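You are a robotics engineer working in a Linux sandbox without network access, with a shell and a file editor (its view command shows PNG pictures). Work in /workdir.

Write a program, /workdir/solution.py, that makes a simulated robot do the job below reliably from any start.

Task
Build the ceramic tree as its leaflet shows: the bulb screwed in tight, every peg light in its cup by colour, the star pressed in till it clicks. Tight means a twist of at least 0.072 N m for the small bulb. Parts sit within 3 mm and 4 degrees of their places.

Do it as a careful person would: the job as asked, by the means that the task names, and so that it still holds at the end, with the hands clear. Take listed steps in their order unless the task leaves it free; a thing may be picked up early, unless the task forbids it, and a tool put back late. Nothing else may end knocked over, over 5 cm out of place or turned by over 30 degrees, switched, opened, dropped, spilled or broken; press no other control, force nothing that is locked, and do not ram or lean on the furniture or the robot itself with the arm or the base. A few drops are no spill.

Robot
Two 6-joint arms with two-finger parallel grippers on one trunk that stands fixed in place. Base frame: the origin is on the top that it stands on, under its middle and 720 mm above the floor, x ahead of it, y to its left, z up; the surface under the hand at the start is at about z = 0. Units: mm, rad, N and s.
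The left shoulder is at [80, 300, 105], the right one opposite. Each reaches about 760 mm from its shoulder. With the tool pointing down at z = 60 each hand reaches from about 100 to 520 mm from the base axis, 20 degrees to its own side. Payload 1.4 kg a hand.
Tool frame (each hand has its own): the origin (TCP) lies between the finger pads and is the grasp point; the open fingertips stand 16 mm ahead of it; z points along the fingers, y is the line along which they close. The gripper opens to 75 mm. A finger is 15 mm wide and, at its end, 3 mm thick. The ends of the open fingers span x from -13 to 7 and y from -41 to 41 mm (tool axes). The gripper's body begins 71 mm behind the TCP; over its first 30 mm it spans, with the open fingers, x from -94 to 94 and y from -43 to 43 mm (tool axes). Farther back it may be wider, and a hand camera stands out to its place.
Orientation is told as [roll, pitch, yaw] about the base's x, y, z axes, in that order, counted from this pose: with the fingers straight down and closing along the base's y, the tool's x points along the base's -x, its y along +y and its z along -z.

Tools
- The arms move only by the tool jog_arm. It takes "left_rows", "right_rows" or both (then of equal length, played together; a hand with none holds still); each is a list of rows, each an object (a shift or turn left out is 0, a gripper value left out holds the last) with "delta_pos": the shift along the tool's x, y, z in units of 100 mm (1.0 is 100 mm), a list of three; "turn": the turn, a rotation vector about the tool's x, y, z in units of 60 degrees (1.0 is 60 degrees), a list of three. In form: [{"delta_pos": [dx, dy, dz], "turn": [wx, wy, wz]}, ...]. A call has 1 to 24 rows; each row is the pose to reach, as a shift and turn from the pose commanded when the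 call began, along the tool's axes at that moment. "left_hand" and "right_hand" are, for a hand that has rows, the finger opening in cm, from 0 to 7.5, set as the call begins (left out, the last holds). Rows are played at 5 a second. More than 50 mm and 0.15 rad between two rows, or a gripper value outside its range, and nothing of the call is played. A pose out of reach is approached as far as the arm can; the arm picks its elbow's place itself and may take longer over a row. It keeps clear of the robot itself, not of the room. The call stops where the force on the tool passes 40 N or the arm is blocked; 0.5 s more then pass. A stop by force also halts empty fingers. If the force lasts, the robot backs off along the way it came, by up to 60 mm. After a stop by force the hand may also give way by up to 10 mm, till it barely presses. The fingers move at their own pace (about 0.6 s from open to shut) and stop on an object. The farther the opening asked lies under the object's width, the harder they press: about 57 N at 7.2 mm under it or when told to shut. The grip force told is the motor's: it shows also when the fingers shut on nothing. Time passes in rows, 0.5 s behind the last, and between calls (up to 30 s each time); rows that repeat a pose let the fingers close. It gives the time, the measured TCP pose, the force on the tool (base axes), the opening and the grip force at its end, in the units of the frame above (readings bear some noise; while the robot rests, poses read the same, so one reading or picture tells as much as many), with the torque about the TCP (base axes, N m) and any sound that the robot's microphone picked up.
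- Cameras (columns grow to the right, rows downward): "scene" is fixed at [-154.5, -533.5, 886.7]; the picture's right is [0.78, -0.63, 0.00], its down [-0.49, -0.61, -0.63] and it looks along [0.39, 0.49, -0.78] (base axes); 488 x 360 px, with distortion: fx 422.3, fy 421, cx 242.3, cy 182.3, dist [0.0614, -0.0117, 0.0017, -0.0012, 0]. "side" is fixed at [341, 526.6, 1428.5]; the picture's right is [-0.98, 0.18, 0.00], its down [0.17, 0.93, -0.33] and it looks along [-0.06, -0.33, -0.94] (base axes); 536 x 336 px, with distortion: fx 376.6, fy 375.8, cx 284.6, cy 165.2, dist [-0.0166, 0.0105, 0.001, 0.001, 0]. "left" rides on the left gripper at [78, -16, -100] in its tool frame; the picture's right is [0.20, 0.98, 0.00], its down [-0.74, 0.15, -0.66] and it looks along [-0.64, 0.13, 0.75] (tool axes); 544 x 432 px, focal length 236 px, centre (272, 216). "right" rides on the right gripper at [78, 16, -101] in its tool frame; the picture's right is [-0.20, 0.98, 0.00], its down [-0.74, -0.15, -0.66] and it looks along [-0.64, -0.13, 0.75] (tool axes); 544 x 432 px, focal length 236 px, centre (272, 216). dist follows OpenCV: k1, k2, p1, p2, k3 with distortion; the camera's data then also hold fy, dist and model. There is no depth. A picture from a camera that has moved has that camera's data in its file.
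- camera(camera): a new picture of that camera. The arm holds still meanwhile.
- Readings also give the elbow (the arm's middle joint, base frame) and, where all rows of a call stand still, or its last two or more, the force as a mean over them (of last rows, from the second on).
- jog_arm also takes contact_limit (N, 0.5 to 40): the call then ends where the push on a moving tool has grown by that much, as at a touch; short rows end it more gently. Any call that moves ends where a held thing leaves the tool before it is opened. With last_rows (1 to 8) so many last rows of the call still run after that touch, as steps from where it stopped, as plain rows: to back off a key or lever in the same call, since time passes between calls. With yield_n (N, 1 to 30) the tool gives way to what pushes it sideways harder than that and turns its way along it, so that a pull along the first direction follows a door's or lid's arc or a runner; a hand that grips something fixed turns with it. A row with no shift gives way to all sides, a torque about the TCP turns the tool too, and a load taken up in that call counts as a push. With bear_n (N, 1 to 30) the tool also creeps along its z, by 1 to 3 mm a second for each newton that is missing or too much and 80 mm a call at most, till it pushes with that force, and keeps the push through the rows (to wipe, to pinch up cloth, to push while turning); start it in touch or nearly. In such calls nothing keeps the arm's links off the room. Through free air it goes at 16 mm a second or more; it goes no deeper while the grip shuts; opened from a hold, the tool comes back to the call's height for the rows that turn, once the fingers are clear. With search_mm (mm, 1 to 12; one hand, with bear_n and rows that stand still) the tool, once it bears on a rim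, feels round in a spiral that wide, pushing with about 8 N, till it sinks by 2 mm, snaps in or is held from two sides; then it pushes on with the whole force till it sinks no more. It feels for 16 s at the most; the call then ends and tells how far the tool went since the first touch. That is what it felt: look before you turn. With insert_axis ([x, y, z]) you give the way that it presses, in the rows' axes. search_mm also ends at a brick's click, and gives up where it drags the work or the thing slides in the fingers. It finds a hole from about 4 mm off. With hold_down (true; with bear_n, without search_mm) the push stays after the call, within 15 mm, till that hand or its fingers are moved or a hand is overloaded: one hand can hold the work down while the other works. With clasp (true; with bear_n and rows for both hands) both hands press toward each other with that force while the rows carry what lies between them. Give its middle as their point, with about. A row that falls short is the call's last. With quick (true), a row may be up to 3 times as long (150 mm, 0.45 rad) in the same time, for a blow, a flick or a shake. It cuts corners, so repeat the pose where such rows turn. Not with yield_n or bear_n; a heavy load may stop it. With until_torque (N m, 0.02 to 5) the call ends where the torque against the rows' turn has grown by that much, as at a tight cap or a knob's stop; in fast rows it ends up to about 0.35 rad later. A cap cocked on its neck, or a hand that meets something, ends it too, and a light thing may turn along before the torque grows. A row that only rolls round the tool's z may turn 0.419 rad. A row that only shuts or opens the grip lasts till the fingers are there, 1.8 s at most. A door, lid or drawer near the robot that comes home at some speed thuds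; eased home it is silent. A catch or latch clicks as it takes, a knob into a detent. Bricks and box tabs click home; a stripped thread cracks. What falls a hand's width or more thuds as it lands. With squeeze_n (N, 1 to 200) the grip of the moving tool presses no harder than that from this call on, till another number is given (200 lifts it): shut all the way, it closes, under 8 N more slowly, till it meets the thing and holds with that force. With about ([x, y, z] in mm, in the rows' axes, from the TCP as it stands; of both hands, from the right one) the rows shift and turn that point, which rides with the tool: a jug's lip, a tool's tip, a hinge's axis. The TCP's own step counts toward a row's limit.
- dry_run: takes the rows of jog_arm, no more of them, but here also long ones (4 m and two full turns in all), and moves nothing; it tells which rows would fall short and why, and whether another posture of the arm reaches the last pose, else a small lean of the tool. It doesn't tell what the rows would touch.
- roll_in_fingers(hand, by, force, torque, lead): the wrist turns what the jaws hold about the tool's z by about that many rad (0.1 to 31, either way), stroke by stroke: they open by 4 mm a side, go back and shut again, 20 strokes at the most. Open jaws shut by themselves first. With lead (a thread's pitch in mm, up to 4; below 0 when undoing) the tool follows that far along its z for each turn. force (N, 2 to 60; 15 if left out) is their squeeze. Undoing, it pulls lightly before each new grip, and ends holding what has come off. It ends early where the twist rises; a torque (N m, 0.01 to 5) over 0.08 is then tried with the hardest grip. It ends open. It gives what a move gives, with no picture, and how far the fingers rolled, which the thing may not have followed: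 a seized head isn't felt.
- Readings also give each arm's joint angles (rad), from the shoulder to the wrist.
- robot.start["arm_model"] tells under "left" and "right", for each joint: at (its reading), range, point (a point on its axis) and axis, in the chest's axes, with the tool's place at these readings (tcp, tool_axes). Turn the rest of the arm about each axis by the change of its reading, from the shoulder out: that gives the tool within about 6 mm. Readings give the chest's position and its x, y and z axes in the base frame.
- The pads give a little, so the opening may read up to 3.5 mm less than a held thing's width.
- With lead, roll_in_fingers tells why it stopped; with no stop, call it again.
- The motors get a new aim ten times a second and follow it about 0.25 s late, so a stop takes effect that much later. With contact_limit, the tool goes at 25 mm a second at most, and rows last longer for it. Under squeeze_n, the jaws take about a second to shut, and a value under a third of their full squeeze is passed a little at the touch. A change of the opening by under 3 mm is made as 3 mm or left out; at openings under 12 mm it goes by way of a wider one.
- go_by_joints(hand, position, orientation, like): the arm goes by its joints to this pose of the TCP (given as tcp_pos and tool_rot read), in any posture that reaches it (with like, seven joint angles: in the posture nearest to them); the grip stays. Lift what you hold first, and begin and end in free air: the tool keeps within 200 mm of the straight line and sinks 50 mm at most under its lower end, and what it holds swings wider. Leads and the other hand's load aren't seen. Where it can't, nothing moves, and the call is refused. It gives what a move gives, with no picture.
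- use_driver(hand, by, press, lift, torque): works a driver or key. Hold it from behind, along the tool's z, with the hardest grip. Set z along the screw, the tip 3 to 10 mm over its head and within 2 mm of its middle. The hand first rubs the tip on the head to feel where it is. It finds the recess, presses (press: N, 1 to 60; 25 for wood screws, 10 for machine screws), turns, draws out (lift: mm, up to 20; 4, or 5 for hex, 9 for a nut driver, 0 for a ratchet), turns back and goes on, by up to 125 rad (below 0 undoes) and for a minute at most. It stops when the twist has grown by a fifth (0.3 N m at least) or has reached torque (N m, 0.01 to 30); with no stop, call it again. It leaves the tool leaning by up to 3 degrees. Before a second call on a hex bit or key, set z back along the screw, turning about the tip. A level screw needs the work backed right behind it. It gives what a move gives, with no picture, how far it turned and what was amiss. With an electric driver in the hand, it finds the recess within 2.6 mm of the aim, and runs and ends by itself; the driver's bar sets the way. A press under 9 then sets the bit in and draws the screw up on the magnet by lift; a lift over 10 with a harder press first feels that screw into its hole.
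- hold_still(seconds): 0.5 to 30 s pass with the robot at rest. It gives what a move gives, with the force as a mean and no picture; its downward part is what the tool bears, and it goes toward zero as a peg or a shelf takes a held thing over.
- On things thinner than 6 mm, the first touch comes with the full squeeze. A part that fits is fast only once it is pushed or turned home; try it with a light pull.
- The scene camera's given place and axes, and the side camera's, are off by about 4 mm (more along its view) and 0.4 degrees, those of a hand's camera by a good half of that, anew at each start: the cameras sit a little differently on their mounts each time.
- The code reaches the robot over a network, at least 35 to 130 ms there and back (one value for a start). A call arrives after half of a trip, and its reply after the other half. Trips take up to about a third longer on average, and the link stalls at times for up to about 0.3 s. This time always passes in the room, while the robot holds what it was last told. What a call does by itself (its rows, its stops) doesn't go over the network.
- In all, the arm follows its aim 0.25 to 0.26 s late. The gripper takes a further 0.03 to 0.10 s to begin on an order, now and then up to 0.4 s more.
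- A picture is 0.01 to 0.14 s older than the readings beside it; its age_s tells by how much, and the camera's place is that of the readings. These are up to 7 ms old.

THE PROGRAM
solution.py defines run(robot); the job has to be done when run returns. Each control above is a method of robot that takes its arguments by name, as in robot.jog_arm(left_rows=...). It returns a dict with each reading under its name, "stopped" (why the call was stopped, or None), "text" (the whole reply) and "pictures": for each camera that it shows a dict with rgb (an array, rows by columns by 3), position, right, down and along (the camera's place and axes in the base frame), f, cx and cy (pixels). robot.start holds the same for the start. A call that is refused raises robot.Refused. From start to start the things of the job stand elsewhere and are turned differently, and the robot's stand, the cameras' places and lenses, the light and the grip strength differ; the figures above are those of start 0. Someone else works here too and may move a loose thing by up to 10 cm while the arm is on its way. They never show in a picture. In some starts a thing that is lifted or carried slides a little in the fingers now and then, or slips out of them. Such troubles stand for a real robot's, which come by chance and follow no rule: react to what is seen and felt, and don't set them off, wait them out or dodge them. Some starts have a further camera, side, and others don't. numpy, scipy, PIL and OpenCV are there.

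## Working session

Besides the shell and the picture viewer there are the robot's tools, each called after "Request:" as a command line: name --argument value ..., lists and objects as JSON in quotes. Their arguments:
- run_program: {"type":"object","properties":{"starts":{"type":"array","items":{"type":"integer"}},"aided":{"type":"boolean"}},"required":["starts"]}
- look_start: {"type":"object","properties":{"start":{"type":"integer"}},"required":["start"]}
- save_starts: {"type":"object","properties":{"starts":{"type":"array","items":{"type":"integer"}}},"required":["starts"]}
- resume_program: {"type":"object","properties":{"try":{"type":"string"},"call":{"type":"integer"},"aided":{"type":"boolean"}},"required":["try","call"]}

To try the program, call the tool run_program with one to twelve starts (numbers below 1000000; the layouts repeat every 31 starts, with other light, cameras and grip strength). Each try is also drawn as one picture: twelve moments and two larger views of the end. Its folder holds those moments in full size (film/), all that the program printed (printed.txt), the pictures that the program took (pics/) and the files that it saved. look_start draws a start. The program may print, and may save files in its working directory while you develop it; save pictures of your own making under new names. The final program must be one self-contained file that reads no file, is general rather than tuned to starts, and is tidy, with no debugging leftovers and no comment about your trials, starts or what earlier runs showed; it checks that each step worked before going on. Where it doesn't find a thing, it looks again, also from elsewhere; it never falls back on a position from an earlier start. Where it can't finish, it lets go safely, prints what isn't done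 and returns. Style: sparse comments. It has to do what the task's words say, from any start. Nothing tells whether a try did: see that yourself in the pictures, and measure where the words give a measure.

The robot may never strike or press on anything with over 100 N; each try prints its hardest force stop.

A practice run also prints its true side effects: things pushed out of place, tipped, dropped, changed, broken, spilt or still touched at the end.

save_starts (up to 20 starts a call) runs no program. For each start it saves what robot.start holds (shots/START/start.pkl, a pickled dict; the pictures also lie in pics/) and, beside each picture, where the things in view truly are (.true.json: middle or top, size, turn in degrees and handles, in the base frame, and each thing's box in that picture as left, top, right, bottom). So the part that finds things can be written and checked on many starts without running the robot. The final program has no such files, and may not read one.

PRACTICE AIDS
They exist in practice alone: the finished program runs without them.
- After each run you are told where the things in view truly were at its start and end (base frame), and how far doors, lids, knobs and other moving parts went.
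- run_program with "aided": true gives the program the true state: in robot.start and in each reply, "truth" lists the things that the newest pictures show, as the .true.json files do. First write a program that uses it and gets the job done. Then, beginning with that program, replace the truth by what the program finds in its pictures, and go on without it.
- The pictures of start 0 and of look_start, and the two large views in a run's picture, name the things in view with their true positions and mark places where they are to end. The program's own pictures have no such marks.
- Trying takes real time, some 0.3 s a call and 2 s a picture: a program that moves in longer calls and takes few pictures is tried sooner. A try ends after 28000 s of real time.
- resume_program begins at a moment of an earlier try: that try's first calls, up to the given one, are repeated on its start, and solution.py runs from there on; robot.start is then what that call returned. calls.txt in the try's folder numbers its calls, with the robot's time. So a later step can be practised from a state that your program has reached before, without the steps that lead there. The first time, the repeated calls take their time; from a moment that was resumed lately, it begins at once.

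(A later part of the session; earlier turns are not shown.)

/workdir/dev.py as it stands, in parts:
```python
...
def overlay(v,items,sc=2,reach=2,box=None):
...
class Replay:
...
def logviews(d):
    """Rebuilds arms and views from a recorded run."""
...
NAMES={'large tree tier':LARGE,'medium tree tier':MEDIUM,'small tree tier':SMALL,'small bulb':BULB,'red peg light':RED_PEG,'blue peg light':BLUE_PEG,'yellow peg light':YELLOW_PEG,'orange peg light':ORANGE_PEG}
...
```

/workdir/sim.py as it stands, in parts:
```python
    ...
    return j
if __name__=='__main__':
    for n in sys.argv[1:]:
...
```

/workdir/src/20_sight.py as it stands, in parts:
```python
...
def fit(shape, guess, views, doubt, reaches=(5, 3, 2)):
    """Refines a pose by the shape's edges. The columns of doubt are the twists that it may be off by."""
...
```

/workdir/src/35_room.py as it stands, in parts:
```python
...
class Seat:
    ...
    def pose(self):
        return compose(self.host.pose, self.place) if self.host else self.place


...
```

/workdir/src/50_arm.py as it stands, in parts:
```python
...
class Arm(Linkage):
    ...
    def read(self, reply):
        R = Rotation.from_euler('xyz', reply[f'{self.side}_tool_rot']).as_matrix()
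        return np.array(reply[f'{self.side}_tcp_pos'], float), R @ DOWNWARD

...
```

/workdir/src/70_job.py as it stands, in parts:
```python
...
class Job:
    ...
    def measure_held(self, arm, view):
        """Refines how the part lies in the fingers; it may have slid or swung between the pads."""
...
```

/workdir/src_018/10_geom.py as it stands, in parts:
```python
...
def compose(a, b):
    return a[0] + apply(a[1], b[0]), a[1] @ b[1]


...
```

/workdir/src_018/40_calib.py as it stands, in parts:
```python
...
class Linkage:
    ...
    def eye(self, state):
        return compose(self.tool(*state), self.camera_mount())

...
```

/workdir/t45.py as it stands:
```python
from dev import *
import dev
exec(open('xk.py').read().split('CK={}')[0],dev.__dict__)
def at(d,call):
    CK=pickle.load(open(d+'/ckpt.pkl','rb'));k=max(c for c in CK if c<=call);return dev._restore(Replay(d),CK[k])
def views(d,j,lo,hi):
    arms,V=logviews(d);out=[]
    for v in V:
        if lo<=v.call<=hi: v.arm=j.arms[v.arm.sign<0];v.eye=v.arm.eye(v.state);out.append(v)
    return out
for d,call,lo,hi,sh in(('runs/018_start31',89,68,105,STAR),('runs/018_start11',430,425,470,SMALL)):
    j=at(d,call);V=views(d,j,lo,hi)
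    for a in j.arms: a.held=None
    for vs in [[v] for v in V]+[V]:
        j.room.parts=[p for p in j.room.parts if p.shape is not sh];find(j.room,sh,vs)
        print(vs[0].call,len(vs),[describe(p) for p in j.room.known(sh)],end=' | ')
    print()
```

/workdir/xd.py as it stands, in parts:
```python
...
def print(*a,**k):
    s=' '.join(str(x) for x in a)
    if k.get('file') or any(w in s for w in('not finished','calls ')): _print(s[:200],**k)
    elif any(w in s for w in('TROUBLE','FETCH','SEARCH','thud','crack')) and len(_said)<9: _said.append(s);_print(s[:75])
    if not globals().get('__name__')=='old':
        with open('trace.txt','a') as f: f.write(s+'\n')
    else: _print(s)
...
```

Request:
run_program --starts '[79,72,62,88,73,71,67,74]' --aided true

```text
start 79: the program ran to its end; ended at 2138 s after 1066 calls; force stops 0; side effects: none; picture: runs/021_start79/film.png
truly, at the start (base frame, mm): large tree tier middle [439.0, 438.0, 43.0], turned 105.0 degrees; yellow peg light middle [145.0, -193.0, 6.0], turned 87.0 degrees; red peg light middle [295.0, 352.0, 27.0], turned 0.0 degrees; yellow peg light middle [230.0, -349.0, 27.0], turned 153.0 degrees; red peg light middle [122.0, 261.0, 6.0], turned 90.0 degrees; yellow peg light middle [180.0, -455.0, 17.0], turned 24.0 degrees; medium tree tier middle [340.0, -256.0, 41.0], turned -2.0 degrees; blue peg light middle [190.0, -158.0, 27.0], turned 152.0 degrees; blue peg light middle [212.0, -294.0, 29.0], turned -93.0 degrees; small tree tier middle [386.0, 42.0, 39.0], turned -30.0 degrees; orange peg light middle [292.0, 393.0, 27.0], turned 91.0 degrees; orange peg light middle [250.0, -257.0, 16.0], turned -95.0 degrees; orange peg light middle [253.0, -418.0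, 27.0], turned 131.0 degrees; small bulb middle [288.0, -373.0, 37.0], turned -93.0 degrees; yellow star middle [368.0, -377.0, 43.0], turned -93.0 degrees; tree work board middle [305.0, 295.0, 11.0], turned -90.0 degrees
truly, at the end (base frame, mm): large tree tier middle [245.0, 139.0, 73.0], turned 30.0 degrees; red peg light middle [173.0, 180.0, 70.0], turned 169.0 degrees; yellow peg light middle [172.0, 97.0, 69.0], turned 52.0 degrees; red peg light middle [245.0, 55.0, 69.0], turned -102.0 degrees; yellow peg light middle [317.0, 97.0, 69.0], turned 89.0 degrees; red peg light middle [122.0, 244.0, 6.0], turned -89.0 degrees; yellow peg light middle [245.0, 222.0, 70.0], turned 172.0 degrees; medium tree tier middle [245.0, 139.0, 121.0], turned 30.0 degrees; blue peg light middle [274.0, 88.0, 122.0], turned 22.0 degrees; blue peg light middle [216.0, 189.0, 122.0], turned 120.0 degrees; blue peg light middle [194.0, 109.0, 122.0], turned -31.0 degrees; small tree tier middle [244.0, 140.0, 169.0], turned 31.0 degrees; orange peg light middle [215.0, 156.0, 174.0], turned 42.0 degrees; orange peg light middle [273.0, 157.0, 174.0], turned 74.0 degrees; orange peg light middle [245.0, 106.0, 174.0], turned -91.0 degrees; small bulb middle [246.0, 138.0, 68.0], turned -20.0 degrees
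#190 TROUBLE the left arm stopped: stopped in row 10 (left hand): the held 
#237 TROUBLE the left arm stopped: stopped in row 8 (left hand): the held t
#283 FETCH redl(128,259,6 T90)
#290 TROUBLE the fingers missed the red peg light
#418 FETCH redl(128,241,5 T90)
#422 TROUBLE the right arm stopped: out of reach
#422 FETCH redl(128,241,5 T90)
#425 TROUBLE the right arm stopped: out of reach
#425 FETCH redl(128,241,5 T90)
The tree is not finished: the red peg light could not be brought to its place. Not in place: red peg light.
calls 1066 pics 155 cpu 506

start 72: the program ran to its end; ended at 1826 s after 1135 calls; force stops 0; side effects: none; picture: runs/021_start72/film.png
truly, at the start (base frame, mm): large tree tier middle [424.0, 386.0, 43.0], turned 84.0 degrees; red peg light middle [310.0, 519.0, 27.0], turned -113.0 degrees; yellow peg light middle [294.0, -174.0, 27.0], turned 179.0 degrees; yellow peg light middle [272.0, -294.0, 29.0], turned -90.0 degrees; red peg light middle [275.0, 262.0, 27.0], turned 136.0 degrees; yellow peg light middle [187.0, -401.0, 6.0], turned 90.0 degrees; medium tree tier middle [407.0, -189.0, 41.0], turned -78.0 degrees; blue peg light middle [270.0, 475.0, 29.0], turned -90.0 degrees; blue peg light middle [293.0, -123.0, 27.0], turned -29.0 degrees; blue peg light middle [188.0, 310.0, 17.0], turned 66.0 degrees; blue peg light middle [296.0, -267.0, 27.0], turned -15.0 degrees; small tree tier middle [347.0, 61.0, 33.0], turned -102.0 degrees; orange peg light middle [270.0, 435.0, 29.0], turned -90.0 degrees; orange peg light middle [272.0, -214.0, 29.0], turned -90.0 degrees; orange peg light middle [235.0, -349.0, 27.0], turned 77.0 degrees; small bulb middle [319.0, -335.0, 21.0], turned 24.0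 degrees
truly, at the end (base frame, mm): large tree tier middle [296.0, 187.0, 73.0], turned 30.0 degrees; red peg light middle [368.0, 228.0, 69.0], turned -124.0 degrees; yellow peg light middle [369.0, 145.0, 69.0], turned -171.0 degrees; red peg light middle [296.0, 103.0, 69.0], turned 161.0 degrees; red peg light middle [224.0, 228.0, 69.0], turned 107.0 degrees; yellow peg light middle [297.0, 270.0, 69.0], turned -78.0 degrees; medium tree tier middle [296.0, 187.0, 121.0], turned -61.0 degrees; blue peg light middle [325.0, 136.0, 122.0], turned 168.0 degrees; blue peg light middle [268.0, 238.0, 122.0], turned -97.0 degrees; blue peg light middle [347.0, 215.0, 122.0], turned 56.0 degrees; blue peg light middle [246.0, 159.0, 122.0], turned 21.0 degrees; small tree tier middle [296.0, 187.0, 169.0], turned -90.0 degrees; orange peg light middle [324.0, 203.0, 174.0], turned -100.0 degrees; orange peg light middle [267.0, 204.0, 174.0], turned -48.0 degrees; orange peg light middle [295.0, 153.0, 174.0], turned -138.0 degrees; yellow star middle [479.0, -425.0, 11.0], turned 103.0 degrees
#52 FETCH bulb(324,-336,21 T92)
#905 TROUBLE the star did not go in
#924 TROUBLE the star did not go in
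#944 TROUBLE the star did not go in
#960 TROUBLE the star did not go in
#980 TROUBLE the star did not go in
#1004 TROUBLE the star did not go in
#1032 TROUBLE the star did not go in
#1052 TROUBLE the star did not go in
The tree is not finished: the star could not be brought to its place. Not in place: star.
calls 1135 pics 160 cpu 117

start 62: the program ran to its end; ended at 1583 s after 904 calls; force stops 0; side effects: none; picture: runs/021_start62/film.png
truly, at the start (base frame, mm): large tree tier middle [409.0, 387.0, 43.0], turned -96.0 degrees; red peg light middle [240.0, 503.0, 6.0], turned 170.0 degrees; yellow peg light middle [321.0, -270.0, 27.0], turned -5.0 degrees; red peg light middle [270.0, 295.0, 29.0], turned -90.0 degrees; red peg light middle [308.0, 171.0, 27.0], turned 123.0 degrees; yellow peg light middle [332.0, -480.0, 27.0], turned 79.0 degrees; medium tree tier middle [431.0, -263.0, 41.0], turned 169.0 degrees; blue peg light middle [270.0, 375.0, 29.0], turned -90.0 degrees; blue peg light middle [257.0, -204.0, 27.0], turned 100.0 degrees; blue peg light middle [216.0, 258.0, 27.0], turned 78.0 degrees; blue peg light middle [275.0, -335.0, 29.0], turned -90.0 degrees; small tree tier middle [464.0, 106.0, 43.0], turned 131.0 degrees; orange peg light middle [270.0, 335.0, 29.0], turned -90.0 degrees; orange peg light middle [314.0, -320.0, 27.0], turned -72.0 degrees; orange peg light middle [275.0, -415.0, 29.0], turned -90.0 degrees; small bulb middle [393.0, -416.0, 21.0], turned 31.0 degrees
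truly, at the end (base frame, mm): large tree tier middle [294.0, 85.0, 73.0], turned -149.0 degrees; red peg light middle [366.0, 128.0, 69.0], turned -133.0 degrees; yellow peg light middle [293.0, 169.0, 69.0], turned 64.0 degrees; red peg light middle [222.0, 126.0, 69.0], turned -120.0 degrees; yellow peg light middle [223.0, 42.0, 69.0], turned -40.0 degrees; medium tree tier middle [295.0, 86.0, 121.0], turned -150.0 degrees; blue peg light middle [346.0, 116.0, 122.0], turned 82.0 degrees; small tree tier middle [294.0, 85.0, 169.0], turned 151.0 degrees; orange peg light middle [322.0, 103.0, 174.0], turned -33.0 degrees; small bulb middle [295.0, 87.0, 68.0], turned -147.0 degrees; yellow star middle [294.0, 85.0, 221.0], turned 93.0 degrees; tree parts board middle [375.0, -340.0, 13.0], turned -90.0 degrees; tree work board middle [355.0, 245.0, 11.0], turned -90.0 degrees; tree stand middle [295.0, 87.0, 33.0], turned -91.0 degrees
#52 FETCH bulb(390,-417,22 T95)
calls 904 pics 158 cpu 111

start 88: the program ran to its end; ended at 1457 s after 876 calls; force stops 0; side effects: none; picture: runs/021_start88/film.png
truly, at the start (base frame, mm): large tree tier middle [384.0, 405.0, 43.0], turned 162.0 degrees; red peg light middle [239.0, 444.0, 27.0], turned -93.0 degrees; yellow peg light middle [197.0, -237.0, 27.0], turned -22.0 degrees; red peg light middle [257.0, 306.0, 16.0], turned -89.0 degrees; yellow peg light middle [243.0, -356.0, 27.0], turned 64.0 degrees; yellow peg light middle [308.0, -501.0, 17.0], turned -37.0 degrees; medium tree tier middle [396.0, -277.0, 41.0], turned 173.0 degrees; blue peg light middle [220.0, 375.0, 29.0], turned -90.0 degrees; blue peg light middle [225.0, -215.0, 29.0], turned -90.0 degrees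; blue peg light middle [268.0, -325.0, 16.0], turned 100.0 degrees; small tree tier middle [370.0, 53.0, 43.0], turned 84.0 degrees; orange peg light middle [220.0, 335.0, 29.0], turned -90.0 degrees; orange peg light middle [264.0, -293.0, 16.0], turned 87.0 degrees; orange peg light middle [255.0, -418.0, 27.0], turned 45.0 degrees; small bulb middle [352.0, -392.0, 21.0], turned -91.0 degrees; yellow star middle [385.0, -410.0, 43.0], turned -90.0 degrees
truly, at the end (base frame, mm): large tree tier middle [244.0, 86.0, 73.0], turned 91.0 degrees; yellow peg light middle [242.0, 170.0, 69.0], turned 86.0 degrees; red peg light middle [171.0, 127.0, 69.0], turned -36.0 degrees; medium tree tier middle [244.0, 87.0, 121.0], turned -150.0 degrees; blue peg light middle [215.0, 138.0, 122.0], turned -60.0 degrees; blue peg light middle [194.0, 58.0, 122.0], turned 149.0 degrees; small tree tier middle [243.0, 86.0, 169.0], turned 30.0 degrees; orange peg light middle [214.0, 103.0, 174.0], turned -162.0 degrees; orange peg light middle [243.0, 53.0, 174.0], turned -155.0 degrees; orange peg light middle [272.0, 103.0, 174.0], turned 94.0 degrees; small bulb middle [245.0, 87.0, 68.0], turned -72.0 degrees; yellow star middle [243.0, 86.0, 221.0], turned 91.0 degrees; tree parts board middle [325.0, -340.0, 13.0], turned -90.0 degrees; tree work board middle [305.0, 245.0, 11.0], turned -90.0 degrees; tree stand middle [245.0, 87.0, 33.0], turned -91.0 degrees
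calls 876 pics 135 cpu 93

start 73: the program ran to its end; ended at 2189 s after 1403 calls; force stops 0; side effects: none; picture: runs/021_start73/film.png
truly, at the start (base frame, mm): large tree tier middle [417.0, 467.0, 43.0], turned 71.0 degrees; red peg light middle [270.0, 515.0, 29.0], turned -90.0 degrees; red peg light middle [270.0, 395.0, 29.0], turned -90.0 degrees; red peg light middle [163.0, 321.0, 6.0], turned -91.0 degrees; yellow peg light middle [290.0, -403.0, 27.0], turned -98.0 degrees; medium tree tier middle [398.0, -200.0, 41.0], turned -77.0 degrees; small tree tier middle [420.0, 27.0, 33.0], turned -80.0 degrees; small bulb middle [345.0, -341.0, 37.0], turned -89.0 degrees; yellow star middle [425.0, -340.0, 43.0], turned -89.0 degrees; tree parts board middle [364.0, -270.0, 13.0], turned -89.0 degrees; tree work board middle [355.0, 345.0, 11.0], turned -90.0 degrees; tree stand middle [295.0, 187.0, 33.0], turned -90.0 degrees; tree leaflet middle [648.0, 103.0, 133.0], turned -90.0 degrees
truly, at the end (base frame, mm): large tree tier middle [294.0, 188.0, 73.0], turned 31.0 degrees; red peg light middle [221.0, 228.0, 69.0], turned -171.0 degrees; yellow peg light middle [293.0, 272.0, 69.0], turned 4.0 degrees; red peg light middle [366.0, 230.0, 69.0], turned -77.0 degrees; yellow peg light middle [222.0, 146.0, 69.0], turned -30.0 degrees; medium tree tier middle [295.0, 188.0, 121.0], turned -61.0 degrees; blue peg light middle [266.0, 238.0, 122.0], turned -62.0 degrees; blue peg light middle [345.0, 215.0, 122.0], turned -89.0 degrees; blue peg light middle [243.0, 159.0, 122.0], turned -39.0 degrees; small tree tier middle [295.0, 189.0, 169.0], turned -91.0 degrees; orange peg light middle [324.0, 205.0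, 174.0], turned -102.0 degrees; small bulb middle [295.0, 187.0, 68.0], turned -29.0 degrees; yellow star middle [295.0, 189.0, 221.0], turned 92.0 degrees; tree work board middle [355.0, 345.0, 11.0], turned -90.0 degrees; tree parts board middle [364.0, -270.0, 13.0], turned -89.0 degrees; tree stand middle [295.0, 187.0, 33.0], turned -91.0 degrees
#292 FETCH redl(164,321,6 T90)
#314 TROUBLE the fingers missed the red peg light
#316 SEARCH red peg light
#324 TROUBLE the left arm stopped: stopped in row 4 (left hand): the held t
#562 TROUBLE the yellow peg light did not go in
#584 TROUBLE the yellow peg light did not go in
#606 TROUBLE the yellow peg light did not go in
#636 TROUBLE the yellow peg light did not go in
#689 TROUBLE the yellow peg light did not go in
calls 1403 pics 238 cpu 142

start 71: the program ran to its end; ended at 1995 s after 1083 calls; force stops 0; side effects: none; picture: runs/021_start71/film.png
truly, at the start (base frame, mm): large tree tier middle [458.0, 349.0, 43.0], turned 87.0 degrees; red peg light middle [270.0, 415.0, 29.0], turned -90.0 degrees; yellow peg light middle [204.0, -240.0, 6.0], turned 79.0 degrees; red peg light middle [270.0, 295.0, 29.0], turned -90.0 degrees; yellow peg light middle [275.0, -375.0, 29.0], turned -90.0 degrees; red peg light middle [188.0, 140.0, 17.0], turned -147.0 degrees; yellow peg light middle [298.0, -550.0, 6.0], turned -11.0 degrees; medium tree tier middle [410.0, -270.0, 41.0], turned -78.0 degrees; blue peg light middle [270.0, 375.0, 29.0], turned -90.0 degrees; blue peg light middle [300.0, -199.0, 27.0], turned -145.0 degrees; blue peg light middle [159.0, 194.0, 6.0], turned 15.0 degrees; blue peg light middle [275.0, -335.0, 29.0], turned -90.0 degrees; small tree tier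 middle [438.0, 104.0, 43.0], turned -142.0 degrees; orange peg light middle [270.0, 335.0, 29.0], turned -90.0 degrees; orange peg light middle [304.0, -296.0, 27.0], turned -66.0 degrees; orange peg light middle [315.0, -410.0, 27.0], turned -149.0 degrees
truly, at the end (base frame, mm): large tree tier middle [294.0, 85.0, 73.0], turned 29.0 degrees; red peg light middle [292.0, 2.0, 69.0], turned 164.0 degrees; yellow peg light middle [296.0, 169.0, 69.0], turned -30.0 degrees; red peg light middle [367.0, 126.0, 69.0], turned -51.0 degrees; yellow peg light middle [221.0, 45.0, 69.0], turned -42.0 degrees; yellow peg light middle [366.0, 42.0, 69.0], turned -44.0 degrees; medium tree tier middle [294.0, 86.0, 121.0], turned -61.0 degrees; blue peg light middle [323.0, 35.0, 122.0], turned -170.0 degrees; blue peg light middle [265.0, 136.0, 122.0], turned -68.0 degrees; blue peg light middle [345.0, 114.0, 122.0], turned 34.0 degrees; blue peg light middle [243.0, 57.0, 122.0], turned -43.0 degrees; small tree tier middle [292.0, 86.0, 169.0], turned -91.0 degrees; orange peg light middle [264.0, 103.0, 174.0], turned -140.0 degrees; orange peg light middle [292.0, 53.0, 174.0], turned 20.0 degrees; orange peg light middle [321.0, 101.0, 174.0], turned -104.0 degrees; small bulb middle [295.0, 87.0, 68.0], turned -164.0 degrees
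#107 TROUBLE the bulb did not go in
#131 TROUBLE the bulb did not go in
#154 TROUBLE the bulb did not go in
#465 TROUBLE the left arm stopped: out of reach
#471 TROUBLE a move of the left arm was refused: it found no way there; not
#698 FETCH blul(154,196,6 T90)
#732 TROUBLE the blue peg light cannot be set down as it is held
#732 TROUBLE the blue peg light cannot be set down as it is held
#732 TROUBLE the blue peg light cannot be set down as it is held
calls 1083 pics 173 cpu 218

start 67: the program ran to its end; ended at 1664 s after 923 calls; force stops 0; side effects: none; picture: runs/021_start67/film.png
truly, at the start (base frame, mm): large tree tier middle [446.0, 421.0, 43.0], turned -1.0 degrees; yellow peg light middle [269.0, -254.0, 29.0], turned -89.0 degrees; yellow peg light middle [271.0, -374.0, 29.0], turned -89.0 degrees; red peg light middle [235.0, 176.0, 27.0], turned -83.0 degrees; yellow peg light middle [307.0, -471.0, 27.0], turned 157.0 degrees; medium tree tier middle [413.0, -220.0, 41.0], turned -98.0 degrees; blue peg light middle [294.0, 374.0, 27.0], turned -74.0 degrees; blue peg light middle [228.0, 244.0, 27.0], turned -48.0 degrees; blue peg light middle [307.0, -320.0, 16.0], turned 101.0 degrees; small tree tier middle [464.0, -3.0, 40.0], turned 95.0 degrees; orange peg light middle [296.0, -285.0, 27.0], turned -141.0 degrees; orange peg light middle [313.0, -393.0, 27.0], turned -21.0 degrees; small bulb middle [351.0, -408.0, 37.0], turned -89.0 degrees; yellow star middle [431.0, -407.0, 43.0], turned -89.0 degrees; tree work board middle [355.0, 245.0, 11.0], turned -90.0 degrees; tree parts board middle [370.0, -338.0, 13.0], turned -89.0 degrees
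truly, at the end (base frame, mm): large tree tier middle [295.0, 86.0, 73.0], turned -89.0 degrees; red peg light middle [366.0, 129.0, 69.0], turned 124.0 degrees; yellow peg light middle [223.0, 43.0, 69.0], turned -69.0 degrees; red peg light middle [296.0, 2.0, 69.0], turned -179.0 degrees; yellow peg light middle [368.0, 46.0, 69.0], turned -69.0 degrees; red peg light middle [222.0, 126.0, 69.0], turned -4.0 degrees; yellow peg light middle [293.0, 169.0, 69.0], turned -104.0 degrees; medium tree tier middle [294.0, 85.0, 121.0], turned -60.0 degrees; blue peg light middle [264.0, 136.0, 122.0], turned -133.0 degrees; blue peg light middle [344.0, 114.0, 122.0], turned 11.0 degrees; blue peg light middle [323.0, 35.0, 122.0], turned -95.0 degrees; blue peg light middle [243.0, 56.0, 122.0], turned 81.0 degrees; small tree tier middle [293.0, 84.0, 169.0], turned 150.0 degrees; orange peg light middle [264.0, 101.0, 174.0], turned -139.0 degrees; orange peg light middle [322.0, 100.0, 174.0], turned -114.0 degrees; orange peg light middle [293.0, 50.0, 174.0], turned 89.0 degrees
#618 FETCH blul(206,-202,6 T89)
#641 TROUBLE the fingers missed the blue peg light
#643 SEARCH blue peg light
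calls 923 pics 159 cpu 137

start 74: the program ran to its end; ended at 1651 s after 1026 calls; force stops 0; side effects: none; picture: runs/021_start74/film.png
truly, at the start (base frame, mm): large tree tier middle [457.0, 425.0, 43.0], turned 99.0 degrees; red peg light middle [270.0, 415.0, 29.0], turned -90.0 degrees; yellow peg light middle [216.0, -202.0, 17.0], turned 97.0 degrees; red peg light middle [270.0, 295.0, 29.0], turned -90.0 degrees; yellow peg light middle [275.0, -375.0, 29.0], turned -90.0 degrees; red peg light middle [156.0, 86.0, 6.0], turned 43.0 degrees; medium tree tier middle [385.0, -217.0, 41.0], turned 171.0 degrees; blue peg light middle [270.0, 375.0, 29.0], turned -90.0 degrees; blue peg light middle [289.0, -145.0, 6.0], turned 179.0 degrees; small tree tier middle [459.0, 46.0, 43.0], turned 71.0 degrees; orange peg light middle [270.0, 335.0, 29.0], turned -90.0 degrees; orange peg light middle [275.0, -415.0, 29.0], turned -90.0 degrees; small bulb middle [323.0, -409.0, 21.0], turned -26.0 degrees; yellow star middle [435.0, -410.0, 43.0], turned -90.0 degrees; tree work board middle [355.0, 245.0, 11.0], turned -90.0 degrees; tree parts board middle [375.0, -340.0, 13.0], turned -90.0 degrees
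truly, at the end (base frame, mm): large tree tier middle [294.0, 87.0, 73.0], turned 31.0 degrees; red peg light middle [365.0, 131.0, 69.0], turned -89.0 degrees; yellow peg light middle [292.0, 171.0, 69.0], turned 178.0 degrees; yellow peg light middle [223.0, 43.0, 69.0], turned -37.0 degrees; red peg light middle [221.0, 127.0, 69.0], turned -84.0 degrees; medium tree tier middle [294.0, 86.0, 121.0], turned -150.0 degrees; blue peg light middle [344.0, 115.0, 122.0], turned -114.0 degrees; blue peg light middle [265.0, 136.0, 122.0], turned -60.0 degrees; blue peg light middle [243.0, 57.0, 122.0], turned -47.0 degrees; small tree tier middle [293.0, 85.0, 169.0], turned 29.0 degrees; orange peg light middle [265.0, 102.0, 174.0], turned -141.0 degrees; orange peg light middle [293.0, 51.0, 174.0], turned 13.0 degrees; orange peg light middle [322.0, 101.0, 174.0], turned -31.0 degrees; small bulb middle [295.0, 87.0, 68.0], turned -166.0 degrees; yellow star middle [293.0, 85.0, 221.0], turned 90.0 degrees; tree parts board middle [375.0, -340.0, 13.0], turned -90.0 degrees
#85 TROUBLE the bulb did not go in
#354 TROUBLE the left arm stopped: out of reach
#374 TROUBLE the red peg light did not go in
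#394 TROUBLE the red peg light did not go in
#413 TROUBLE the red peg light did not go in
calls 1026 pics 166 cpu 91
```

```bash
cd /workdir; export OMP_NUM_THREADS=1 OPENBLAS_NUM_THREADS=1; for n in 79 72 73 71 67 74; do echo "== $n"; grep -E "TROUBLE|SEARCH|FETCH|SOUND" runs/021_start$n/trace.txt | sed -E 's/^ *#?//; s/TROUBLE the //; s/ peg light//; s/stopped in row [0-9]+ \([a-z]+ hand\): //' | cut -c1-60 | awk '{k=$0; sub(/^[0-9]+ /,"",k); if(k==p){printf ",%s",$1}else{printf "\n%s",$0}; p=k}' | paste -sd'|' | cut -c1-900; done; grep -A22 "PUT.*1[89][0-9]\.\] built" runs/021_start72/trace.txt | head -30 | cut -c1-110
```

```text
== 79
|190 left arm stopped: the held thing left the tool; the comm,237|283 FETCH redl(128,259,6 T90)|290 fingers missed the red|418 FETCH redl(128,241,5 T90)|422 right arm stopped: out of reach|422 FETCH redl(128,241,5 T90)|425 right arm stopped: out of reach|425 FETCH redl(128,241,5 T90)|428 right arm stopped: out of reach|428 FETCH redl(128,241,5 T90)|431 right arm stopped: out of reach|431 FETCH redl(128,241,5 T90)|434 right arm stopped: out of reach|434 FETCH redl(128,241,5 T90)|437 right arm stopped: out of reach|437 FETCH redl(128,241,5 T90)|440 right arm stopped: out of reach|440 FETCH redl(128,241,5 T90)|443 right arm stopped: out of reach|443 FETCH redl(128,241,5 T90)|446 right arm stopped: out of reach|446 FETCH redl(128,241,5 T90)|449 right arm stopped: out of reach|632 medium tier does not sit right [-0.5 0.2 -1.2|-2.0 2.7 0|SOUND 1050 snap|1065 FETCH redl(128,241,5 T90)|1065 red 
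== 72
|52 FETCH bulb(324,-336,21 T92)|905 star did not go in,924,944,960,980,1004,1032,1052,1073,1087,1108|1134 star does not sit right [0.0 0.0 -0.5|-0.4 0.3 -0.3] 0.
== 73
|292 FETCH redl(164,321,6 T90)|314 fingers missed the red|316 SEARCH red|324 left arm stopped: the held thing left the tool; the comm|562 yellow did not go in,584,606,636,689|1083 orange does not sit right [-0.4 0.2 5.5|2.9 5.4 0.1] 0.|1090 SEARCH orange,1095,1100,1105,1110,1115,1120,1125,1130,1135,1140,1145,1150,1155,1160|SOUND 1176 thud|1234 star did not click|1269 star did not go in|SOUND 1301 snap|1321 SEARCH orange
== 71
|107 bulb did not go in,131,154|465 left arm stopped: out of reach|471 TROUBLE a move of the left arm was refused: it found no |698 FETCH blul(154,196,6 T90)|732 blue cannot be set down as it is held,732,732,732,732,732,732,732,732,732,732,732,732|SOUND 956 snap|974 FETCH blul(205,-80,38 T169)|995 SEARCH blue
== 67
|618 FETCH blul(206,-202,6 T89)|641 fingers missed the blue|643 SEARCH blue|SOUND 907 snap
== 74
|85 bulb did not go in|354 left arm stopped: out of reach|374 red did not go in,394,413|SOUND 1010 snap
#854 PUT right [300. 186. 191.] built
   #857 held [0.2 -0.0 -0.1|0.2 0.1 0.0] [ 40 107]
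   host [0.1 -0.4 0.2|-0.0 0.0 0.0] [65 70] -0.0
   #861 above [-0.1 -0.3 0.5|0.1 -0.7 0.1]
   #872 down [0.3 0.0 -0.3|0.4 -0.6 -0.1] [-0.8, 0.7, -1.2]
   host [-0.0 0.0 0.2|0.0 0.0 0.0] [64 72] -0.0
   #875 check [0.1 0.7 1.7|0.8 -2.4 1.9] 0.6425339366515838
#875 TAKE right stas(436,-330,42 S) az 0 tilt -52.5
   #887 held [1.1 -0.6 0.5|0.5 0.6 1.1] [ 51 127]
   width 11.5
#887 PUT right [300. 186. 191.] built
   #890 held [0.2 -0.2 -0.1|0.8 1.2 -0.3] [43 99]
   host [1.4 -1.0 -0.9|0.1 -0.1 -0.0] [ 77 188] -90.2
   #893 held [0.2 -0.0 0.1|-0.0 0.9 0.1] [ 47 101]
   host [-0.9 0.0 -1.0|-0.1 -0.3 1.7] [ 55 197] -88.5
   #894 above [0.0 -0.1 -0.5|1.0 -0.1 0.5]
#905 TROUBLE the star did not go in
#905 PUT right [300. 185. 189.] built
   #907 held [0.1 -0.1 -0.0|0.2 0.5 0.1] [42 97]
   host [0.4 1.7 -0.1|-0.1 -0.0 0.7] [ 62 199] -87.8
   #914 above [0.8 -0.2 -1.6|0.6 0.4 0.1]
#924 TROUBLE the star did not go in
#924 PUT right [300. 187. 189.] built
   #926 held [0.1 -0.1 0.1|0.4 0.1 0.0] [42 87]
   host [0.1 0.6 0.1|-0.0 -0.0 -0.2] [ 56 192] -88.0
   #933 above [0.5 0.7 0.7|1.0 -0.3 -0.0]
#944 TROUBLE the star did not go in
#944 PUT right [300. 187. 189.] built
   #946 held [-0.1 -0.1 0.3|0.0 0.8 0.0] [39 87]
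   host [0.4 0.0 -0.3|-0.1 -0.1 -0.0] [ 68 188] -88.1
```

```bash
cd /workdir; cat t22.py; s(){ awk -v a=$2 -v b=$3 '{if(match($0,/#[0-9]+/)){n=substr($0,RSTART+1,RLENGTH-1)+0}; if(n>=a&&n<=b)print}' runs/021_start$1/trace.txt | cut -c1-105 | sed 's/^ *//' | paste -sd';' | sed -E 's/;(#[0-9]+ (PUT|TAKE))/\n\1/g'; }; declare -f s > s.sh; echo; s 73 530 720; echo; s 71 75 185; echo; s 74 330 440
```

```text
from dev import *
d=sys.argv[1];names=sys.argv[2].split(',');lo,hi=(int(x) for x in sys.argv[3:5])
R=Replay(d);last={}
for i,(n,k,o) in enumerate(R.log):
    if isinstance(o,str) or not lo<=i<=hi: continue
    for t in o.get('truth') or []:
        if any(x in t['name'] for x in names):
            s=(tuple(t['centre']),t['tilt'],t['yaw'])
            key=t['name']
            if s not in last.setdefault(key,[]): print(i+1,t['name'],*s);last[key].append(s)

#530 TAKE right yell(298,-41,6 T89) az 270 tilt -67.5;#542 held [0.8 0.9 0.2|-0.0 0.3 -0.1] [54 61];width 11.5
#542 PUT right [289. 270.  52.] built;#547 held [-0.2 -0.3 1.0|-0.0 0.8 0.2] [57 87];host [3.1 -2.0 0.3|-0.5 0.2 -0.2] [ 82 326] -88.1;#551 held [-0.2 0.1 -0.1|0.0 0.2 -0.1] [41 82];host [-0.3 -0.1 -0.1|-0.0 -0.0 -0.1] [ 73 326] -88.2;#551 above [0.2 0.1 -0.2|0.6 -0.6 -0.2];#562 TROUBLE the yellow peg light did not go in
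#563 PUT right [292. 268.  52.] built;#565 held [-0.1 -0.1 0.5|-0.1 0.3 0.4] [50 86];host [-0.9 0.3 0.3|-0.1 -0.1 -0.4] [ 83 327] -88.6;#569 held [-0.1 0.0 0.0|0.0 0.5 -0.0] [44 78];host [0.5 -0.4 -0.4|0.3 0.0 -0.3] [ 78 325] -88.9;#573 above [0.1 -0.2 -0.8|0.2 -1.1 0.3];#584 TROUBLE the yellow peg light did not go in
#585 PUT right [293. 268.  52.] built;#587 held [-0.0 0.0 -0.0|0.0 0.3 -0.1] [41 86];host [0.1 0.2 -0.4|0.5 -0.0 -0.2] [100 328] -89.1;#592 held [0.0 -0.0 -0.1|-0.0 0.1 0.1] [42 82];host [0.6 -0.0 -0.1|0.2 -0.0 -0.0] [ 76 324] -89.1;#595 above [0.1 0.3 1.0|0.6 -0.5 -0.1];#606 TROUBLE the yellow peg light did not go in
#607 PUT right [294. 268.  52.] built;#609 held [-0.0 -0.1 0.2|-0.1 0.1 0.2] [45 86];host [-1.4 0.3 0.1|-0.0 0.1 0.1] [ 92 334] -89.0;#618 held [-0.1 -0.2 0.1|-0.1 0.1 0.5] [46 84];host [0.3 -0.1 -0.2|0.1 0.1 0.1] [ 76 326] -88.9;#625 above [0.1 2.3 2.3|0.9 -1.3 -0.5];#636 TROUBLE the yellow peg light did not go in
#636 PUT right [291. -24.   6.] relay;#640 held [0.2 0.0 -0.3|0.2 0.5 -0.6] [54 60];#642 held [-0.0 -0.0 -0.2|0.1 0.4 -0.3] [47 56];#644 above [-0.2 0.2 -0.9|0.3 0.1 -0.4];#647 down [-0.5 -0.4 0.1|0.4 -0.6 -0.4] [-0.3, -1.5, 0.3];#650 EXAMINE yell(298,-38,6 T90);found ['yell(297,-39,5 T90)']
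#654 TAKE right yell(297,-39,5 T90) az 270 tilt -67.5;#666 held [-0.1 0.4 0.0|0.0 0.6 -0.4] [47 62];width 11.5
#666 PUT right [293. 268.  52.] built;#670 held [-0.2 0.2 -0.1|0.1 0.2 -0.2] [38 76];host [-0.2 -0.8 -0.1|0.0 0.1 -0.1] [ 93 321] -89.0;#676 held [-0.0 0.0 -0.1|-0.0 0.0 0.0] [36 66];host [0.3 0.5 0.1|0.1 -0.0 0.0] [ 67 321] -89.0;#678 above [0.3 0.2 1.1|0.5 -1.0 0.1];#689 TROUBLE the yellow peg light did not go in
#690 PUT right [293. 268.  52.] built;#692 held [0.1 0.1 -0.1|0.0 0.2 -0.2] [36 77];host [-1.4 0.6 0.2|-0.1 -0.0 0.1] [ 81 326] -88.9;#696 held [0.0 -0.0 -0.1|-0.1 -0.1 0.2] [35 72];host [1.4 -0.3 -0.3|0.1 0.1 0.1] [ 72 320] -88.8;#701 above [0.1 -0.2 -1.1|0.4 -0.4 0.4];#714 down [-0.7 -0.3 -4.0|-0.2 -0.2 0.4] [-1.0, -4.7, -1.0];host [-1.1 0.6 0.4|-0.1 0.0 -1.7] [103 325] -90.5;#717 check [0.1 0.0 0.2|-0.6 1.4 0.0] 0.8188874514877102;#717 STRAIGHT [0.9 -0.1 -0.1|-0.1 -0.2 -0.3]
#717 TAKE left medt(393,-205,41 T0) az 300 tilt -45.0

#77 TAKE right bulb(197,-80,12 T95) az 270 tilt -67.5;#88 held [-0.6 0.0 0.7|0.1 0.9 -0.4] [ 82 107];width 20.7
#88 PUT right [291.  90.  51.] built;#92 held [-0.3 0.1 0.4|-0.3 0.5 0.8] [ 57 124];host [-0.1 -0.6 -0.5|0.1 -0.1 -0.0] [179 272] 0.3;#94 held [-0.2 -0.0 0.3|-0.1 0.4 0.1] [ 50 125];host [0.0 0.9 -1.2|-1.0 0.9 0.0] [ 87 244] 0.3;#99 held [-0.4 -0.1 0.2|-0.0 0.6 0.1] [ 58 127];host [0.7 -0.1 -1.2|-1.0 0.8 0.0] [ 90 246] 0.3;#100 above [0.1 0.1 0.1|0.4 -0.5 -0.0];#107 TROUBLE the bulb did not go in
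#108 PUT right [291.  90.  51.] built;#110 held [-0.3 -0.2 1.1|0.3 2.2 -1.0] [ 39 116];host [-0.7 -0.2 -0.4|0.0 0.1 0.0] [179 275] 0.4;#113 held [-0.6 -0.2 0.5|0.3 0.8 -0.2] [ 47 109];host [-5.0 -6.1 -0.5|0.3 -0.0 -0.0] [104 257] 0.3;#116 held [-0.4 -0.1 0.1|0.1 -0.0 0.1] [ 39 114];host [-2.5 -3.7 -0.7|0.2 -0.0 0.0] [ 86 239] 0.3;#118 held [-0.2 0.0 0.1|0.1 0.4 0.1] [ 40 111];host [-3.8 -5.1 -0.8|0.4 0.0 -0.0] [100 248] 0.3;#120 above [-0.3 0.1 -1.2|-0.0 0.1 0.1];#131 TROUBLE the bulb did not go in
#132 PUT right [291.  90.  51.] built;#134 held [0.5 0.2 -0.2|-0.0 -0.4 0.1] [ 45 108];host [-0.1 -0.1 -0.1|-0.1 -0.0 -0.0] [113 263] 0.3;#138 held [0.2 0.0 -0.1|0.0 -0.2 0.0] [ 49 117];host [-4.8 -2.1 -0.7|-0.2 -0.3 0.0] [ 87 254] 0.3;#143 held [-0.0 -0.0 0.1|0.0 -0.1 0.0] [ 50 119];host [-4.4 -1.9 -0.5|-0.2 -0.3 -0.0] [ 84 244] 0.3;#143 above [-0.1 -0.1 0.6|-0.1 -0.4 -0.3];#154 TROUBLE the bulb did not go in
#155 PUT right [291.  90.  51.] built;#157 held [-0.1 0.0 0.1|-0.0 0.1 0.1] [ 47 109];host [-1.2 -0.2 0.0|-0.2 0.3 -0.0] [139 270] 0.3;#159 held [0.0 -0.0 0.0|0.0 -0.1 -0.1] [ 47 113];host [-1.5 -0.4 -0.1|-0.0 -0.1 -0.0] [ 63 250] 0.3;#161 above [0.0 0.2 -1.2|-0.1 -0.7 0.2];#167 down [0.3 -0.0 -1.2|0.5 -0.7 0.8] [1.0, 0.1, -0.1];host [-1.4 -1.0 -0.2|-0.1 0.2 0.0] [136 264] 0.3;#170 check [0.3 0.8 0.9|-1.0 2.4 -3.6] 0.9175298804780877;host [-0.7 -0.4 -0.0|-0.2 0.1 -0.0] [145 192] 0.3

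#334 held [-0.1 0.1 -0.1|0.1 -0.2 0.1] [33 36];width 11.7
#334 PUT left [222. 125.  52.] built;#339 held [0.6 0.2 0.2|-0.1 -0.3 -0.3] [22 36];host [0.3 -0.0 -0.1|0.1 0.4 0.1] [136 319] -90.2;#341 held [0.2 -0.2 0.2|0.1 0.9 0.0] [25 36];host [-0.0 -0.2 0.8|-0.0 0.0 0.0] [140 335] -90.2;#342 above [0.3 -0.2 0.1|-0.1 0.4 0.2];#354 TROUBLE the left arm stopped: out of reach
#355 PUT left [222. 125.  53.] built;#357 held [0.1 0.0 -0.1|-0.2 0.9 -0.5] [30 35];host [-0.8 0.7 -0.3|-0.2 0.1 1.4] [147 324] -88.7;#359 held [0.0 -0.1 -0.1|-0.0 0.5 -0.1] [28 35];host [0.4 0.9 0.4|0.1 -0.1 0.1] [144 341] -88.6;#363 above [0.2 -0.2 0.5|0.0 -0.1 -0.2];#374 TROUBLE the red peg light did not go in
#374 PUT left [221. 125.  53.] built;#376 held [0.2 0.1 -0.1|-0.1 0.3 -0.3] [28 35];host [0.6 0.9 -0.5|-0.0 0.0 1.6] [142 322] -87.0;#380 held [0.0 -0.1 -0.0|0.1 0.1 0.1] [26 35];host [-0.5 -0.9 0.2|0.1 -0.1 -0.2] [139 344] -87.2;#383 above [0.1 -0.1 0.1|-0.7 0.2 -0.0];#394 TROUBLE the red peg light did not go in
#394 PUT left [220. 123.  53.] built;#396 held [0.1 -0.0 -0.1|-0.0 0.2 -0.1] [27 35];host [-0.1 0.2 -0.4|0.1 -0.0 1.0] [146 326] -86.2;#399 held [0.1 -0.0 -0.1|-0.0 0.0 -0.1] [26 35];host [0.6 -0.1 0.5|-0.1 0.0 0.1] [139 346] -86.1;#402 above [0.2 0.1 0.1|-0.1 0.4 0.4];#413 TROUBLE the red peg light did not go in
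#413 PUT left [209. -96.   6.] relay;#419 held [-0.7 -0.2 -0.3|0.2 -1.1 0.4] [31 34];#422 held [-0.5 -0.1 -0.1|0.3 1.6 0.6] [22 28];#429 above [-0.0 0.4 0.7|-1.5 -0.4 0.1];#431 down [0.3 -0.2 -1.0|-1.2 -0.3 -0.0] [-0.5, 0.2, -1.0];#434 EXAMINE redl(199,-82,8 T89);found ['redl(200,-82,6 T89)']
```

```bash
cd /workdir; export OMP_NUM_THREADS=1 OPENBLAS_NUM_THREADS=1; cat > t47.py <<'E'
"""t47.py run:call ... overlays of the held part and its host in views taken while putting"""
exec(open('t45.py').read().split('for d,call')[0])
import functools
@functools.lru_cache(2)
def allviews(d): return logviews(d)[1]
def scene(d,call):
    j=at(d,call);v=[v for v in allviews(d) if v.call==call][0];a=j.arms[v.arm.sign<0];v.arm=a;v.eye=a.eye(v.state)
    a.q=v.state[0];a.aim=a.q+v.state[1];a.play=v.state[2];a.width=v.opening
    tiers=[p for p in j.room.parts if isinstance(p.shape,Tier) and p.kind=='built']
    host=max(tiers,key=lambda p:p.pose[0][2]) if tiers else j.room.stand
    return j,a,v,host
def truth(d,call):
    return Replay(d).log[call-1][2].get('truth') or []
if __name__=='__main__':
  ims=[]
  for arg in sys.argv[2:]:
    n,call=arg.split(':');d=glob.glob(f'runs/{sys.argv[1]}_start{n}')[0];call=int(call);j,a,v,host=scene(d,call)
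    j.look=None;j.measure_held(a,v);hp=fit(host.shape,host.pose,[v],np.diag([1,1,.7,.004,.004,.03 if host is not j.room.stand else .003]),(5,3,2));P=compose(a.pose(),a.held.pose)
    im=overlay(v,[(host.shape,hp),(a.held.shape,P)],2.5,2,(P[0],100));cv2.putText(im,arg,(3,14),0,.5,(0,255,255));ims.append(im)
    T=truth(d,call);print(arg,'mine',(P[0]+P[1][:,2]*a.held.shape.height/2).round(1),hp[0].round(1),[(t['name'][:6],t['centre'],t['yaw']) for t in T if NAMES.get(t['name']) is host.shape or NAMES.get(t['name']) is a.held.shape and t['centre'][2]>P[0][2]])
  ims+=[ims[0]*0]*(-len(ims)%3);cv2.imwrite('v/a.png',np.vstack([np.hstack(ims[i:i+3]) for i in range(0,len(ims),3)]))
E
python3 t47.py 021 71:99 71:113 74:359 73:551 73:592 72:893
```

```text
71:99 mine [292.   91.6  82.9] [293.6  92.4   8.5] []
71:113 mine [291.1  90.4  84.1] [290.2  90.1   9.7] []
74:359 mine [219.7 124.4  82.4] [294.4  84.   40.3] [('large ', [293.0, 88.0, 73.0], 32.0), ('red pe', [364.0, 132.0, 69.0], -88.0), ('red pe', [296.0, 4.0, 69.0], -177.0), ('red pe', [218.0, 127.0, 82.0], -135.0)]
73:551 mine [292.4 268.3  81. ] [294.  184.3  40. ] [('large ', [294.0, 187.0, 73.0], 33.0), ('yellow', [291.0, 271.0, 81.0], 7.0)]
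73:592 mine [294.9 267.   79.9] [295.6 183.7  40. ] [('large ', [294.0, 187.0, 73.0], 32.0), ('yellow', [291.0, 270.0, 80.0], 7.0)]
72:893 mine [299.9 185.4 234.1] [300.1 185.3 136.1] [('small ', [295.0, 186.0, 169.0], -90.0)]
```

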